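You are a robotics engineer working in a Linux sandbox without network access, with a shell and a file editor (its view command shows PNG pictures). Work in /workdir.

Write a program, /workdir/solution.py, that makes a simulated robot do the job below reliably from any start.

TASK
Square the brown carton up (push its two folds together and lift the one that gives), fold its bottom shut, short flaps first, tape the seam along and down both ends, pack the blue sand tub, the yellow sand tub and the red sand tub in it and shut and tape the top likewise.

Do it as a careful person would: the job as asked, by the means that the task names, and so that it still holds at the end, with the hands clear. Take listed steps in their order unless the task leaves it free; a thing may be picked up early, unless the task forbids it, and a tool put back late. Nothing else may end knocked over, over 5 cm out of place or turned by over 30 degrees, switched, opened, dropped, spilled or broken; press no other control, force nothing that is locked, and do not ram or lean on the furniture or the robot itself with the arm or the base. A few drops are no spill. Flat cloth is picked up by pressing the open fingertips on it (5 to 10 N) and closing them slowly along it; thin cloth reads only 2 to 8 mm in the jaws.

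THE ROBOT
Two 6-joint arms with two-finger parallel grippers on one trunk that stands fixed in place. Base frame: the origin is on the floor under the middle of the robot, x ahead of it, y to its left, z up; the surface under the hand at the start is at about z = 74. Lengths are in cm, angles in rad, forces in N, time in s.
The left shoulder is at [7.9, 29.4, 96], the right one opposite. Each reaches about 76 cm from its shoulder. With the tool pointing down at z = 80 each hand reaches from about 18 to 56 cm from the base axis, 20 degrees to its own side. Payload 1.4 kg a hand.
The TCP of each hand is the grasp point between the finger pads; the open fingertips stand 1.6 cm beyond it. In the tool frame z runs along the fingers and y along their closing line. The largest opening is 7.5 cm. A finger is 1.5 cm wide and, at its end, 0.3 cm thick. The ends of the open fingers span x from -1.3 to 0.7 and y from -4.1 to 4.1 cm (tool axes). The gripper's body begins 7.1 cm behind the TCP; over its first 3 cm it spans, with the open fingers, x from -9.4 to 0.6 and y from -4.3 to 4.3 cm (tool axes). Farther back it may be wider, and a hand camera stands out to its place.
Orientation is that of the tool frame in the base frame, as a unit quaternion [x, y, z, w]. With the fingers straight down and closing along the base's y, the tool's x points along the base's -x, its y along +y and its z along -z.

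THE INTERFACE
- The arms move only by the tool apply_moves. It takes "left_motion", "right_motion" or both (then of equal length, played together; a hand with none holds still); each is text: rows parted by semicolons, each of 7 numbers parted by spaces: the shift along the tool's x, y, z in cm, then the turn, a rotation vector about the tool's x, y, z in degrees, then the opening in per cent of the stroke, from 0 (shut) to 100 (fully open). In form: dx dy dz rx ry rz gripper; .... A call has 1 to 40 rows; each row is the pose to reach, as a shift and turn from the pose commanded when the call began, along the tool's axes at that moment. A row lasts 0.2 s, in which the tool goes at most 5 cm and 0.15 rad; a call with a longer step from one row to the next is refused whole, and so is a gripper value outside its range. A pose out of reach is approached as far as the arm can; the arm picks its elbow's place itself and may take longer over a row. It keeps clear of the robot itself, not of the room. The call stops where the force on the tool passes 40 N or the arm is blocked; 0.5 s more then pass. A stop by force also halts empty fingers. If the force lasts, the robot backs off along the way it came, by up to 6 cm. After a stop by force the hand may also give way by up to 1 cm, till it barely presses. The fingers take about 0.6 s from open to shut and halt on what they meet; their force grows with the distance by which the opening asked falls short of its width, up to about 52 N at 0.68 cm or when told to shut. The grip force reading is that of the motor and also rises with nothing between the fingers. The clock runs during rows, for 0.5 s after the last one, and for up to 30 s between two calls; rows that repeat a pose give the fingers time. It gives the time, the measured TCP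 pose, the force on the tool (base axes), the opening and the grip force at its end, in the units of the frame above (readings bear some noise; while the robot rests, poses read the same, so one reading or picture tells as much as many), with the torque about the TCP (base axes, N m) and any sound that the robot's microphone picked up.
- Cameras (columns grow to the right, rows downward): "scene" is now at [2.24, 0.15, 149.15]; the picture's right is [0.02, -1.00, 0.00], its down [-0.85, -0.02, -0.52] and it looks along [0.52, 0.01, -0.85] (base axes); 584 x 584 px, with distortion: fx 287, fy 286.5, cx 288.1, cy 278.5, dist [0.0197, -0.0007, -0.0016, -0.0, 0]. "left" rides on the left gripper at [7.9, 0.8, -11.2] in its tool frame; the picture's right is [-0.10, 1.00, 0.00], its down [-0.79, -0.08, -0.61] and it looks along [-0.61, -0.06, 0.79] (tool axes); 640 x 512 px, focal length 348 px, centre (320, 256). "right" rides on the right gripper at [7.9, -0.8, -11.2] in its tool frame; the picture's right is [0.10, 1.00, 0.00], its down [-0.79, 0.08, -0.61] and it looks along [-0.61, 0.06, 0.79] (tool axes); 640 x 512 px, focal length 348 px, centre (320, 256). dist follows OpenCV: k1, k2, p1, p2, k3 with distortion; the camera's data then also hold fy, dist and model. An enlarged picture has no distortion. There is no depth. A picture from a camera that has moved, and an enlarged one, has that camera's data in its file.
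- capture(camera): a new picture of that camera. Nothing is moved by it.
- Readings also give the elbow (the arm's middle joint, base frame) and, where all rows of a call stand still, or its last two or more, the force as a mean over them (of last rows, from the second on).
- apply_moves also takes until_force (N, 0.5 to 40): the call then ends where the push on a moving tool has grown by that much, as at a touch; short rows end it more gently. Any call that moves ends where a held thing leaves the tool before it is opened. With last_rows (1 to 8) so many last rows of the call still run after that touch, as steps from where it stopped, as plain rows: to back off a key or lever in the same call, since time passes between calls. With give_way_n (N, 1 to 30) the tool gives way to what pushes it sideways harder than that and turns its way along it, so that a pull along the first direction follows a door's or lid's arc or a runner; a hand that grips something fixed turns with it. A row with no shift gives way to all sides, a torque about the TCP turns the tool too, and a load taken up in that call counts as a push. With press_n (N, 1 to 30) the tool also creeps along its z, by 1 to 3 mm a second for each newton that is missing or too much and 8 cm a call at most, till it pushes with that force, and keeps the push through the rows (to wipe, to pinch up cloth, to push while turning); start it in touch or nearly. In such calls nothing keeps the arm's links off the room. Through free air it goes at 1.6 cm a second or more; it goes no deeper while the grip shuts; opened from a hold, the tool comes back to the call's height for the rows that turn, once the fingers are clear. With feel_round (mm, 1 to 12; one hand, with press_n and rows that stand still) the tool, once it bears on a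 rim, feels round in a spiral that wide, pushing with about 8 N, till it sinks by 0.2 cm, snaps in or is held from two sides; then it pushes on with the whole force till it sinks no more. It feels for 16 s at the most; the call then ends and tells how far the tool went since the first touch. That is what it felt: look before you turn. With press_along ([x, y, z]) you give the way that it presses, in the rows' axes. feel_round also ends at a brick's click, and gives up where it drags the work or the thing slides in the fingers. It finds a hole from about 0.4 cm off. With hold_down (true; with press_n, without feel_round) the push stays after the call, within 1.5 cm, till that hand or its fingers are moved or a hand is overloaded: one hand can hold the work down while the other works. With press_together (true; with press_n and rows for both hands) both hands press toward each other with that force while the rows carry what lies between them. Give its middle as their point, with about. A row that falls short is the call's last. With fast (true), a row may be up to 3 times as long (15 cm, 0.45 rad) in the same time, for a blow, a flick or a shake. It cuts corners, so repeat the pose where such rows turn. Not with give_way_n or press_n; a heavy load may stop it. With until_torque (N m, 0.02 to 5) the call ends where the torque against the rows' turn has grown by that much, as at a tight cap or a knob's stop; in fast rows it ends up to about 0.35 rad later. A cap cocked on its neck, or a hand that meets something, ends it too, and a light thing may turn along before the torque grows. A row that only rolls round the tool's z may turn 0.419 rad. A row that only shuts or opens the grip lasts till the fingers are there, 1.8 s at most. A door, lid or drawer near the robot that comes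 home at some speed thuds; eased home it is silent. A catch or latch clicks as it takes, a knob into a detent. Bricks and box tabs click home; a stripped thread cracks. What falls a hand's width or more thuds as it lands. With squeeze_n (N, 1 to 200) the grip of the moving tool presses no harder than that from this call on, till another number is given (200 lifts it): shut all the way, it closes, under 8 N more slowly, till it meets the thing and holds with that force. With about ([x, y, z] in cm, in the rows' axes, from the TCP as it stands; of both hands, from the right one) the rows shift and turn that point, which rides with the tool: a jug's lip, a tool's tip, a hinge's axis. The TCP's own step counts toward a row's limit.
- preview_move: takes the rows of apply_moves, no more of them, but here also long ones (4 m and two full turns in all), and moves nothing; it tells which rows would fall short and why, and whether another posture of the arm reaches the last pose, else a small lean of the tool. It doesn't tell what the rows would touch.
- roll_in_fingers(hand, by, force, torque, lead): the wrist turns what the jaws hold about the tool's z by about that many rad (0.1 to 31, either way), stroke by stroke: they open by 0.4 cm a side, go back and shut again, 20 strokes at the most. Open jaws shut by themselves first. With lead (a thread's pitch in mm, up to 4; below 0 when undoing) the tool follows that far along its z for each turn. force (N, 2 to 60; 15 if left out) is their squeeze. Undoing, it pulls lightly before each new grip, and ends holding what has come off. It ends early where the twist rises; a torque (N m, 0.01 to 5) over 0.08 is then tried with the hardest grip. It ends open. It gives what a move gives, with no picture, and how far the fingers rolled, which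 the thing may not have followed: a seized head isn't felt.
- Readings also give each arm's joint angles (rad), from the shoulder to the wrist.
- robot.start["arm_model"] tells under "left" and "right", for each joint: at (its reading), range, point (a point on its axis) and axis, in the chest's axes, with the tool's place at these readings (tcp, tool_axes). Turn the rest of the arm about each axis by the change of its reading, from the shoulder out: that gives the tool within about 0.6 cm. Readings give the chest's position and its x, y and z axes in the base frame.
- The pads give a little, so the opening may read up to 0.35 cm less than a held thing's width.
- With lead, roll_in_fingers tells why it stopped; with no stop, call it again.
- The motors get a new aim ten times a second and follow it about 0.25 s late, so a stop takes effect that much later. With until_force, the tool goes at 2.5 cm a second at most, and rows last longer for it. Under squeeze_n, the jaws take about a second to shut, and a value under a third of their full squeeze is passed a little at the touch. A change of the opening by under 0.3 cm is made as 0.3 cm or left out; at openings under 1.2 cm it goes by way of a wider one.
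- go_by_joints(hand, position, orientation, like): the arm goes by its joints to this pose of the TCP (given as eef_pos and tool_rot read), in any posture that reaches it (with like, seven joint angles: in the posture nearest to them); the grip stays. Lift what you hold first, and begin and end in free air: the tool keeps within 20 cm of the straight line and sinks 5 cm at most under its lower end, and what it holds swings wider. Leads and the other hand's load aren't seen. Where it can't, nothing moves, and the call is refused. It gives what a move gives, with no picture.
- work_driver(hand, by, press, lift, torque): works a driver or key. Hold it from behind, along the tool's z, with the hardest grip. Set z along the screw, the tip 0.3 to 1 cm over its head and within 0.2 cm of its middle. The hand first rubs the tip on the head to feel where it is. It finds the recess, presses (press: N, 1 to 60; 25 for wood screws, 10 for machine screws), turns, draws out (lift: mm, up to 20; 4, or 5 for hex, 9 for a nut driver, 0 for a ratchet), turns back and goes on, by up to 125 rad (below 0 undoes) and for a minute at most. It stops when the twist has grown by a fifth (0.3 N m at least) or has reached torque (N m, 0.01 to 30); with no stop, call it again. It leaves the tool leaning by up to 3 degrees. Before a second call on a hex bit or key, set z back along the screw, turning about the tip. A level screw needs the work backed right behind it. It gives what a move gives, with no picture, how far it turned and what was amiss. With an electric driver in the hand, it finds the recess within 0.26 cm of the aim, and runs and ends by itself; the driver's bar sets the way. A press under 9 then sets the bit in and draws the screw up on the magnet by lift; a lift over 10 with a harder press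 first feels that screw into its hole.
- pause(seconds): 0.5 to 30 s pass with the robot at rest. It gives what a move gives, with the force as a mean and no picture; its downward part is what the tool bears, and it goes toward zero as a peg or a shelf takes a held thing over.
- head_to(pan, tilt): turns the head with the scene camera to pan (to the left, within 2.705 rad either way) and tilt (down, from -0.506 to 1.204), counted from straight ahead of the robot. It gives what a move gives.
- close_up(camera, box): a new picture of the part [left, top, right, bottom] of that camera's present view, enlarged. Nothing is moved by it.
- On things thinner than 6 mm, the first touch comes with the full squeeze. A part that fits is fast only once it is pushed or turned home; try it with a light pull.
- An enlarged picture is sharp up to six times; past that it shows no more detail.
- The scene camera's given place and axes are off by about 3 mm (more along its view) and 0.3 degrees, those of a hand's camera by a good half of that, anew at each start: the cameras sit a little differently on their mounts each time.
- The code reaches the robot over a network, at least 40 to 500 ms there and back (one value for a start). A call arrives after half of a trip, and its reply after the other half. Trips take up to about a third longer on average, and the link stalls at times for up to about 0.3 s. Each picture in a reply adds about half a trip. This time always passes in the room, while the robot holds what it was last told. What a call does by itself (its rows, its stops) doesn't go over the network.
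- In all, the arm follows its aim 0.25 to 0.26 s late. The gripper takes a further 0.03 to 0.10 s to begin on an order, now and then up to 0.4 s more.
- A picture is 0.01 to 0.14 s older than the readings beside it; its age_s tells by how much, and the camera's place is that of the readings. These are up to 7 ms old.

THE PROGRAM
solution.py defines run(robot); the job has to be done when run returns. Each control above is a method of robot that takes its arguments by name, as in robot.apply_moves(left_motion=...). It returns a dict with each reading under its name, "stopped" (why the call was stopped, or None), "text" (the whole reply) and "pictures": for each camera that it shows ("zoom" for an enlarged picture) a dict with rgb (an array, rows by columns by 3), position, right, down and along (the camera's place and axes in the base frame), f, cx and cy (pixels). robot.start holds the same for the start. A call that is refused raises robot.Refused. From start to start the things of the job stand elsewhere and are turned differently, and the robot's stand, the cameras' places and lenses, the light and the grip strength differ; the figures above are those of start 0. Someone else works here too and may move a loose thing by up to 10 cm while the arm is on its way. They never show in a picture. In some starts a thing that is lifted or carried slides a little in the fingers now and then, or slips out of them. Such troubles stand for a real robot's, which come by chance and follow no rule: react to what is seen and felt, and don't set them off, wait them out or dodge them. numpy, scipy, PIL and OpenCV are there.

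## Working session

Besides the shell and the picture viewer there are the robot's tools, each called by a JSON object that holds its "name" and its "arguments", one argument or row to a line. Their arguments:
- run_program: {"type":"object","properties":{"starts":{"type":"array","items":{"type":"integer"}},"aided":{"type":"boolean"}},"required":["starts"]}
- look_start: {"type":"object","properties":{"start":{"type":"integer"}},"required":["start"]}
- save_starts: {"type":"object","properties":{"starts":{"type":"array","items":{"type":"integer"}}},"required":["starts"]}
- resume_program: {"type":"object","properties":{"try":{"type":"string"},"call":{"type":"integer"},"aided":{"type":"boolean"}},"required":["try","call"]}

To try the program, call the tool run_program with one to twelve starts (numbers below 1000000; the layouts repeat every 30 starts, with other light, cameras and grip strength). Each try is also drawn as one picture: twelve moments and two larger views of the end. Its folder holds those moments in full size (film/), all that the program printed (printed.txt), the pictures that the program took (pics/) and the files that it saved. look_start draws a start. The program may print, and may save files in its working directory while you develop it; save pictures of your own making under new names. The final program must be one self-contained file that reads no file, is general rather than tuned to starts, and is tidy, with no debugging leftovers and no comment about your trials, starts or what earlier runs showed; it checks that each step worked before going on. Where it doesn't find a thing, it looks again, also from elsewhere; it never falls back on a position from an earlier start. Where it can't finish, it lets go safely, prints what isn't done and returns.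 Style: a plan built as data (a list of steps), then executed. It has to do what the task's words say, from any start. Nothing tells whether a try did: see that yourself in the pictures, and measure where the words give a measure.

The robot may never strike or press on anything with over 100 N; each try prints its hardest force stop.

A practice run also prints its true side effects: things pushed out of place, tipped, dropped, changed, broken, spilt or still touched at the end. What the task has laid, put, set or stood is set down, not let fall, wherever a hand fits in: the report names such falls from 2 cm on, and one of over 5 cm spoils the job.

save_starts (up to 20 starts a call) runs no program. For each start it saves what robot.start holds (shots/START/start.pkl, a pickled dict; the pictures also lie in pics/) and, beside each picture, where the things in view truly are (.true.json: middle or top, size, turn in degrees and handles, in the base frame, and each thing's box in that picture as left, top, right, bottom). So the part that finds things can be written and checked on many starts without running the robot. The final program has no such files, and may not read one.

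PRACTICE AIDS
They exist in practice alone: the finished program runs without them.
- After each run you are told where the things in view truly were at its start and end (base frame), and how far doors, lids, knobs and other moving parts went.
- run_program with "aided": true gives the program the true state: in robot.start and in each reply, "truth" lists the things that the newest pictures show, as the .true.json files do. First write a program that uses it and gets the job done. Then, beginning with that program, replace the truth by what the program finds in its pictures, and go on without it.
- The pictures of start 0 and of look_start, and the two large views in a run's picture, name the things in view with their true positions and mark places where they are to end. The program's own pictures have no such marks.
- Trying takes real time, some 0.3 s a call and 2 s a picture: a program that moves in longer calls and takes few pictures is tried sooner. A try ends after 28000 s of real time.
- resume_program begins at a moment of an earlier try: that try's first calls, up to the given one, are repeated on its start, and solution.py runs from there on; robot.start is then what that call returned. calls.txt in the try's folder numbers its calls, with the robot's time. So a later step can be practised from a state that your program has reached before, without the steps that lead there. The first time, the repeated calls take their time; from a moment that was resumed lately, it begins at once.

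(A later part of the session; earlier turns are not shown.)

{"name": "run_program", "arguments": {
  "starts": [5,6,2,23],
  "aided": true
}}

```text
start 5: the program ran to its end; ended at 277 s after 147 calls; force stops 0; side effects: none; picture: runs/073_start5/film.png
truly, at the start (base frame, cm): brown carton middle [42.8, -6.4, 74.2], turned -90.0 degrees; blue sand tub middle [47.8, 23.9, 76.5], turned -122.0 degrees; brown carton inside top [38.3, -6.4, 81.8], turned -90.0 degrees; yellow sand tub middle [48.4, 14.1, 76.5], turned -85.0 degrees; red sand tub middle [56.2, 20.2, 76.5], turned -116.0 degrees; brown carton left bottom flap middle [34.3, -2.9, 74.8], turned to 0.0 degrees (shut 90.0, open 0.0); brown carton front bottom flap middle [33.9, -6.4, 74.2], turned to 0.0 degrees (shut 90.0, open 0.0); brown carton back bottom flap middle [34.0, -21.4, 75.1], turned to 0.0 degrees (shut 90.0, open 0.0); brown carton left wall middle [42.8, -2.9, 74.8], turned to 2.0 degrees (shut 90.0, open 0.0); brown carton back wall middle [42.9, -21.4, 75.1], turned to 178.0 degrees (shut 90.0, open 0.0); brown carton left top flap middle [51.3, -2.8, 74.8], turned to 0.0 degrees (shut 90.0, open 0.0); brown carton front top flap middle [51.7, -6.3, 74.2], turned to 0.0 degrees (shut 90.0, open 0.0); order tray middle [50.6, 18.4, 74.6], turned -104.0 degrees; brown carton back top flap middle [51.7, -21.3, 75.1], turned to 0.0 degrees (shut 90.0, open 0.0); folded yellow t-shirt middle [46.8, 45.8, 77.1], turned -89.0 degrees; folded yellow t-shirt middle [47.9, 45.1, 75.0], turned -91.0 degrees
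truly, at the end (base frame, cm): brown carton middle [45.8, -5.6, 74.2], turned -73.0 degrees; blue sand tub middle [47.8, 24.3, 76.5], turned -121.0 degrees; brown carton inside top [41.5, -6.9, 81.8], turned -73.0 degrees; yellow sand tub middle [48.5, 14.5, 76.5], turned -84.0 degrees; red sand tub middle [56.2, 20.7, 76.5], turned -115.0 degrees; folded yellow t-shirt middle [46.8, 45.8, 77.1], turned -89.0 degrees; folded yellow t-shirt middle [47.9, 45.1, 75.0], turned -91.0 degrees; tea towel middle [47.7, -63.9, 76.1], its own corners [[36.5, -64.5, 74.1], [45.6, -68.7, 74.1], [60.5, -66.2, 74.1], [46.2, -66.6, 79.9]], 20% lying open; brown carton right bottom flap middle [43.0, -25.8, 74.4], turned to 0.0 degrees (shut 90.0, open 0.0); brown carton back bottom flap middle [41.6, -22.5, 75.1], turned to 0.0 degrees (shut 90.0, open 0.0); order tray middle [50.7, 18.9, 74.6], turned -102.0 degrees
truly, parts that move: brown carton left bottom flap turns from 90 (shut) to 0 (open) degrees: 0 at the start, 0 to 0 on the way, 0 at the end; brown carton front bottom flap turns from 90 (shut) to 0 (open) degrees: 0 at the start, 0 to 0.1 on the way, 0.1 at the end; brown carton back bottom flap turns from 90 (shut) to 0 (open) degrees: 0 at the start, 0 to 0 on the way, 0 at the end; brown carton left wall turns from 90 (shut) to 0 (open) degrees: 2 at the start, 2 to 2 on the way, 2 at the end; brown carton back wall turns from 90 (shut) to 0 (open) degrees: 178 at the start, 178 to 178 on the way, 178 at the end; brown carton left top flap turns from 90 (shut) to 0 (open) degrees: 0 at the start, 0 to 0.3 on the way, 0.3 at the end; brown carton front top flap turns from 90 (shut) to 0 (open) degrees: 0 at the start, 0 to 0.2 on the way, 0.1 at the end; brown carton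 back top flap turns from 90 (shut) to 0 (open) degrees: 0 at the start, 0 to 0 on the way, 0 at the end

start 6: the program ran to its end; ended at 835 s after 457 calls; force stops 0; side effects: none; picture: runs/073_start6/film.png
truly, at the start (base frame, cm): brown carton middle [46.3, -19.6, 74.2], turned -61.0 degrees; blue sand tub middle [49.0, 15.4, 76.5], turned -114.0 degrees; brown carton inside top [42.4, -21.8, 81.8], turned -61.0 degrees; yellow sand tub middle [50.9, 5.8, 76.5], turned -77.0 degrees; red sand tub middle [57.8, 12.9, 76.5], turned -107.0 degrees; brown carton left bottom flap middle [37.2, -20.6, 74.8], turned to 0.0 degrees (shut 90.0, open 0.0); brown carton front bottom flap middle [38.5, -23.9, 74.2], turned to 0.0 degrees (shut 90.0, open 0.0); brown carton left wall middle [44.6, -16.5, 74.8], turned to 2.0 degrees (shut 90.0, open 0.0); brown carton back bottom flap middle [45.7, -37.0, 75.1], turned to 0.0 degrees (shut 90.0, open 0.0); brown carton left top flap middle [52.1, -12.5, 74.8], turned to 0.0 degrees (shut 90.0, open 0.0); order tray middle [52.5, 10.4, 74.6], turned -95.0 degrees; brown carton front top flap middle [54.1, -15.4, 74.2], turned to 0.0 degrees (shut 90.0, open 0.0); brown carton back wall middle [53.5, -32.8, 75.1], turned to 178.0 degrees (shut 90.0, open 0.0); brown carton back top flap middle [61.3, -28.5, 75.1], turned to 0.0 degrees (shut 90.0, open 0.0); folded yellow t-shirt middle [51.8, 35.8, 77.1], turned -89.0 degrees; folded yellow t-shirt middle [52.9, 35.1, 75.0], turned -91.0 degrees
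truly, at the end (base frame, cm): brown carton middle [41.4, -26.5, 86.6], turned -45.0 degrees; blue sand tub middle [49.0, 15.4, 76.5], turned -114.0 degrees; brown carton inside top [46.9, -21.1, 91.1], turned -45.0 degrees; yellow sand tub middle [50.9, 5.8, 76.5], turned -77.0 degrees; red sand tub middle [57.8, 12.9, 76.5], turned -107.0 degrees; brown carton front bottom flap middle [44.1, -23.8, 91.7], turned to 90.2 degrees (shut 90.0, open 0.0); folded yellow t-shirt middle [51.8, 35.8, 77.1], turned -89.0 degrees; brown carton front top flap middle [41.5, -26.4, 77.8], turned to 1.5 degrees (shut 90.0, open 0.0); red tape gun middle [50.1, -47.8, 76.9], turned 53.0 degrees; folded yellow t-shirt middle [52.9, 35.1, 75.0], turned -91.0 degrees; brown carton left bottom flap middle [41.8, -16.0, 91.3], turned to 90.0 degrees (shut 90.0, open 0.0); brown carton right bottom flap middle [52.2, -26.4, 91.3], turned to 90.0 degrees (shut 90.0, open 0.0); brown carton right wall middle [54.9, -29.2, 86.6], turned to 88.5 degrees (shut 90.0, open 0.0); brown carton left wall middle [39.2, -13.2, 86.6], turned to 88.5 degrees (shut 90.0, open 0.0); brown carton back bottom flap middle [49.9, -18.6, 91.7], turned to 90.3 degrees (shut 90.0, open 0.0)
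truly, parts that move: brown carton left bottom flap turns from 90 (shut) to 0 (open) degrees: 0 at the start, 0 to 145.6 on the way, 90 at the end; brown carton front bottom flap turns from 90 (shut) to 0 (open) degrees: 0 at the start, -34.8 to 90.3 on the way, 90.2 at the end; brown carton left wall turns from 90 (shut) to 0 (open) degrees: 2 at the start, 2 to 135 on the way, 88.5 at the end; brown carton back bottom flap turns from 90 (shut) to 0 (open) degrees: 0 at the start, -19.4 to 90.3 on the way, 90.3 at the end; brown carton left top flap turns from 90 (shut) to 0 (open) degrees: 0 at the start, 0 to 0.9 on the way, 0.7 at the end; brown carton front top flap turns from 90 (shut) to 0 (open) degrees: 0 at the start, -1.9 to 5 on the way, 1.5 at the end; brown carton back wall turns from 90 (shut) to 0 (open) degrees: 178 at the start, 45 to 178 on the way, 91.5 at the end; brown carton back top flap turns from 90 (shut) to 0 (open) degrees: 0 at the start, -0.4 to 4.9 on the way, 0.1 at the end

start 2: the program ran to its end; ended at 654 s after 364 calls; force stops 0; side effects: none; picture: runs/073_start2/film.png
truly, at the start (base frame, cm): blue sand tub middle [49.7, 15.9, 76.5], turned -125.0 degrees; brown carton inside top [47.1, -18.6, 81.8], turned -82.0 degrees; yellow sand tub middle [49.7, 6.1, 76.5], turned -88.0 degrees; red sand tub middle [57.8, 11.7, 76.5], turned -119.0 degrees; brown carton front bottom flap middle [42.7, -19.2, 74.2], turned to 0.0 degrees (shut 90.0, open 0.0); brown carton left bottom flap middle [42.6, -15.7, 74.8], turned to 0.0 degrees (shut 90.0, open 0.0); brown carton back bottom flap middle [44.7, -34.1, 75.1], turned to 0.0 degrees (shut 90.0, open 0.0); brown carton left wall middle [51.0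, -14.6, 74.8], turned to 2.0 degrees (shut 90.0, open 0.0); brown carton back wall middle [53.5, -32.9, 75.1], turned to 178.0 degrees (shut 90.0, open 0.0); brown carton left top flap middle [59.4, -13.4, 74.8], turned to 0.0 degrees (shut 90.0, open 0.0); brown carton front top flap middle [60.3, -16.8, 74.2], turned to 0.0 degrees (shut 90.0, open 0.0); folded yellow t-shirt middle [56.8, 35.8, 77.1], turned -89.0 degrees; brown carton back top flap middle [62.3, -31.7, 75.1], turned to 0.0 degrees (shut 90.0, open 0.0); folded yellow t-shirt middle [57.9, 35.1, 75.0], turned -91.0 degrees; order tray middle [52.2, 10.2, 74.6], turned -107.0 degrees
truly, at the end (base frame, cm): brown carton middle [44.7, -26.0, 86.6], turned -46.0 degrees; blue sand tub middle [49.7, 15.9, 76.5], turned -125.0 degrees; yellow sand tub middle [49.7, 6.1, 76.5], turned -88.0 degrees; red sand tub middle [57.8, 11.7, 76.5], turned -119.0 degrees; brown carton front bottom flap middle [46.8, -23.9, 94.1], turned to 51.9 degrees (shut 90.0, open 0.0); brown carton front top flap middle [44.7, -25.9, 77.8], turned to 1.1 degrees (shut 90.0, open 0.0); red tape gun middle [53.7, -49.3, 76.9], turned 55.0 degrees; folded yellow t-shirt middle [56.8, 35.8, 77.1], turned -89.0 degrees; brown carton left bottom flap middle [45.2, -15.7, 91.4], turned to 88.8 degrees (shut 90.0, open 0.0); brown carton right bottom flap middle [55.7, -26.0, 91.3], turned to 89.9 degrees (shut 90.0, open 0.0)
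truly, parts that move: brown carton front bottom flap turns from 90 (shut) to 0 (open) degrees: 0 at the start, -35.3 to 80.9 on the way, 51.9 at the end; brown carton left bottom flap turns from 90 (shut) to 0 (open) degrees: 0 at the start, 0 to 144.9 on the way, 88.8 at the end; brown carton back bottom flap turns from 90 (shut) to 0 (open) degrees: 0 at the start, -20.4 to 82.1 on the way, 52.1 at the end; brown carton left wall turns from 90 (shut) to 0 (open) degrees: 2 at the start, 2 to 135 on the way, 87.4 at the end; brown carton back wall turns from 90 (shut) to 0 (open) degrees: 178 at the start, 45 to 178 on the way, 92.6 at the end; brown carton left top flap turns from 90 (shut) to 0 (open) degrees: 0 at the start, 0 to 0 on the way, 0 at the end; brown carton front top flap turns from 90 (shut) to 0 (open) degrees: 0 at the start, -1.1 to 4.2 on the way, 1.1 at the end; brown carton back top flap turns from 90 (shut) to 0 (open) degrees: 0 at the start, -0.1 to 4.1 on the way, 1.2 at the end
Trouble with "tape the bottom": a move was stopped: stopped in row 11 (left hand): the arm was blocked (hand on something outside); the commanded pose is now the measured one.
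While recovering: a move was stopped: stopped in row 3 (right hand): the held thing left the tool; the commanded pose is now the measured one
Trouble with "tape the bottom": a move was stopped: stopped in row 11 (left hand): the arm was blocked (hand on something outside); the commanded pose is now the measured one.
Trouble with "tape the bottom": a move was stopped: stopped in row 11 (left hand): the arm was blocked (hand on something outside); the commanded pose is now the measured one.

start 23: the program ran to its end; ended at 681 s after 380 calls; force stops 0; side effects: none; picture: runs/073_start23/film.png
truly, at the start (base frame, cm): brown carton middle [41.4, -25.7, 74.2], turned -85.0 degrees; blue sand tub middle [49.1, 4.8, 76.5], turned -113.0 degrees; brown carton inside top [36.9, -26.0, 81.8], turned -85.0 degrees; yellow sand tub middle [51.3, -4.8, 76.5], turned -75.0 degrees; red sand tub middle [58.0, 2.5, 76.5], turned -106.0 degrees; brown carton left bottom flap middle [32.6, -22.9, 74.8], turned to 0.0 degrees (shut 90.0, open 0.0); brown carton front bottom flap middle [32.5, -26.4, 74.2], turned to 0.0 degrees (shut 90.0, open 0.0); brown carton left wall middle [41.0, -22.2, 74.8], turned to 2.0 degrees (shut 90.0, open 0.0); brown carton left top flap middle [49.5, -21.4, 74.8], turned to 0.0 degrees (shut 90.0, open 0.0); brown carton front top flap middle [50.2, -24.9, 74.2], turned to 0.0 degrees (shut 90.0, open 0.0); folded yellow t-shirt middle [46.8, 25.8, 77.1], turned -89.0 degrees; brown carton back bottom flap middle [33.8, -41.4, 75.1], turned to 0.0 degrees (shut 90.0, open 0.0); brown carton back wall middle [42.7, -40.6, 75.1], turned to 178.0 degrees (shut 90.0, open 0.0); folded yellow t-shirt middle [47.9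, 25.1, 75.0], turned -91.0 degrees; brown carton back top flap middle [51.5, -39.8, 75.1], turned to 0.0 degrees (shut 90.0, open 0.0); order tray middle [52.8, -0.2, 74.6], turned -94.0 degrees
truly, at the end (base frame, cm): brown carton middle [43.0, -29.0, 86.6], turned -46.0 degrees; blue sand tub middle [49.1, 4.8, 76.5], turned -113.0 degrees; brown carton inside top [48.6, -23.7, 91.1], turned -46.0 degrees; yellow sand tub middle [51.3, -4.5, 76.5], turned -75.0 degrees; red sand tub middle [58.0, 2.5, 76.5], turned -106.0 degrees; brown carton front bottom flap middle [45.2, -27.0, 94.1], turned to 51.7 degrees (shut 90.0, open 0.0); brown carton front top flap middle [43.1, -29.0, 77.8], turned to 1.5 degrees (shut 90.0, open 0.0); brown carton left bottom flap middle [43.6, -18.7, 91.4], turned to 88.7 degrees (shut 90.0, open 0.0); folded yellow t-shirt middle [46.8, 25.8, 77.1], turned -89.0 degrees; brown carton right bottom flap middle [54.0, -29.1, 91.3], turned to 91.0 degrees (shut 90.0, open 0.0); red tape gun middle [53.0, -51.9, 76.9], turned 50.0 degrees; folded yellow t-shirt middle [47.9, 25.1, 75.0], turned -91.0 degrees; brown carton left wall middle [41.0, -15.9, 86.6], turned to 87.7 degrees (shut 90.0, open 0.0); brown carton right wall middle [56.5, -32.0, 86.6], turned to 87.7 degrees (shut 90.0, open 0.0); brown carton back bottom flap middle [52.3, -20.9, 94.1], turned to 51.9 degrees (shut 90.0, open 0.0); brown carton left top flap middle [41.0, -15.9, 78.2], turned to 0.0 degrees (shut 90.0, open 0.0)
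truly, parts that move: brown carton left bottom flap turns from 90 (shut) to 0 (open) degrees: 0 at the start, 0 to 144.6 on the way, 88.7 at the end; brown carton front bottom flap turns from 90 (shut) to 0 (open) degrees: 0 at the start, -34.8 to 80.8 on the way, 51.7 at the end; brown carton left wall turns from 90 (shut) to 0 (open) degrees: 2 at the start, 2 to 135 on the way, 87.7 at the end; brown carton left top flap turns from 90 (shut) to 0 (open) degrees: 0 at the start, 0 to 0 on the way, 0 at the end; brown carton front top flap turns from 90 (shut) to 0 (open) degrees: 0 at the start, -1.4 to 3.8 on the way, 1.5 at the end; brown carton back bottom flap turns from 90 (shut) to 0 (open) degrees: 0 at the start, -19.5 to 81.2 on the way, 51.9 at the end; brown carton back wall turns from 90 (shut) to 0 (open) degrees: 178 at the start, 45 to 178 on the way, 92.2 at the end; brown carton back top flap turns from 90 (shut) to 0 (open) degrees: 0 at the start, -0.3 to 4.5 on the way, 0.8 at the end
Trouble with "tape the bottom": a move was stopped: stopped in row 11 (left hand): the arm was blocked (hand on something outside); the commanded pose is now the measured one.
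Trouble with "tape the bottom": a move was stopped: stopped in row 11 (left hand): the arm was blocked (hand on something outside); the commanded pose is now the measured one.
While recovering: the right hand cannot reach its place
Trouble with "tape the bottom": a move was stopped: stopped in row 11 (left hand): the arm was blocked (hand on something outside); the commanded pose is now the measured one.
While recovering: the right hand cannot reach its place
```

```bash
cd /workdir; for s in 5 6 2 23; do echo "--- $s"; grep 'FAILED\|TROUBLE\|RECOVER\|SEARCH\|blocked\|SPOTS' runs/073_start$s/log.txt | cut -c1-260; grep MARK runs/073_start$s/log.txt | tail -1; done
```

```text
--- 5
SPOTS 30.2 -75.5 (52.0 -5.1 74.0) (46.0 -11.4 74.0) (48.0 -11.4 74.0)
FAILED 3 slide the flat carton into reach
FAILED 3 slide the flat carton into reach
FAILED 3 slide the flat carton into reach
MARK 2 169.3
--- 6
SPOTS 36.2 -74.0 (53.2 -19.0 74.0) (46.7 -20.5 74.0) (48.0 -20.5 74.0)
FAILED 12 tape the bottom
FAILED 12 tape the bottom
FAILED 12 tape the bottom
MARK 11 727.2
--- 2
SPOTS 39.7 -85.5 (56.7 -17.0 74.0) (50.2 -20.5 74.0) (50.7 -20.5 74.0)
t524 l (47.4 -17.3 92.3) e(0.9 -1.1 2.7) F(0.0 0.0 -13.0)lag(-5.6 6.6 -13.4) w3.0 stopped in row 11 (left hand): the arm was blocked (hand on something outside); the commanded pose is now the measured one
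TROUBLE a move was stopped: stopped in row 11 (left hand): the arm was blocked (hand on something outside); the commanded pose is now the measured one [('tape', 1972), ('hold_flaps', 1875), ('move', 318), ('play', 394)]
   RECOVER a move was stopped: stopped in row 3 (right hand): the held thing left the tool; the commanded pose is now the measured one
FAILED 12 tape the bottom
t573 l (47.1 -17.4 92.3) e(0.4 -0.0 2.3) F(0.0 0.0 -13.0)lag(-5.1 5.5 -12.9) w3.0 stopped in row 11 (left hand): the arm was blocked (hand on something outside); the commanded pose is now the measured one
TROUBLE a move was stopped: stopped in row 11 (left hand): the arm was blocked (hand on something outside); the commanded pose is now the measured one [('tape', 1972), ('hold_flaps', 1875), ('move', 318), ('play', 394)]
FAILED 12 tape the bottom
t627 l (47.0 -17.3 92.3) e(0.2 -0.4 2.2) F(0.0 0.0 -13.0)lag(-4.8 5.9 -12.8) w3.0 stopped in row 11 (left hand): the arm was blocked (hand on something outside); the commanded pose is now the measured one
TROUBLE a move was stopped: stopped in row 11 (left hand): the arm was blocked (hand on something outside); the commanded pose is now the measured one [('tape', 1972), ('hold_flaps', 1875), ('move', 318), ('play', 394)]
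FAILED 12 tape the bottom
MARK 11 599.0
--- 23
SPOTS 29.2 -96.0 (52.0 -22.5 74.0) (46.0 -23.2 74.0) (48.0 -24.0 74.0)
t535 l (44.7 -20.5 92.3) e(1.1 -1.1 2.5) F(0.0 0.0 -13.0)lag(-5.4 6.6 -13.4) w3.0 stopped in row 11 (left hand): the arm was blocked (hand on something outside); the commanded pose is now the measured one
TROUBLE a move was stopped: stopped in row 11 (left hand): the arm was blocked (hand on something outside); the commanded pose is now the measured one [('tape', 1972), ('hold_flaps', 1875), ('move', 318), ('play', 394)]
FAILED 12 tape the bottom
t593 l (44.5 -20.5 92.3) e(0.1 -0.1 2.2) F(0.0 0.0 -13.0)lag(-4.4 5.6 -13.0) w3.0 stopped in row 11 (left hand): the arm was blocked (hand on something outside); the commanded pose is now the measured one
TROUBLE a move was stopped: stopped in row 11 (left hand): the arm was blocked (hand on something outside); the commanded pose is now the measured one [('tape', 1972), ('hold_flaps', 1875), ('move', 318), ('play', 394)]
   RECOVER the right hand cannot reach its place
FAILED 12 tape the bottom
t651 l (44.5 -20.6 92.3) e(0.3 -0.2 2.1) F(0.0 0.0 -13.0)lag(-4.6 5.7 -13.0) w3.0 stopped in row 11 (left hand): the arm was blocked (hand on something outside); the commanded pose is now the measured one
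TROUBLE a move was stopped: stopped in row 11 (left hand): the arm was blocked (hand on something outside); the commanded pose is now the measured one [('tape', 1972), ('hold_flaps', 1875), ('move', 318), ('play', 394)]
   RECOVER the right hand cannot reach its place
FAILED 12 tape the bottom
MARK 11 622.3
```

```bash
cd /workdir; wc -l src/*.py
```

```text
  477 src/a_base.py
   49 src/b_things.py
  189 src/c_see.py
   82 src/c_true.py
  299 src/c_work.py
  387 src/d_carton.py
   99 src/dev.py
  162 src/e_pack.py
  261 src/e_tape.py
  107 src/f_plan.py
   61 src/t_truth.py
    3 src/z_dev.py
 2176 total
```

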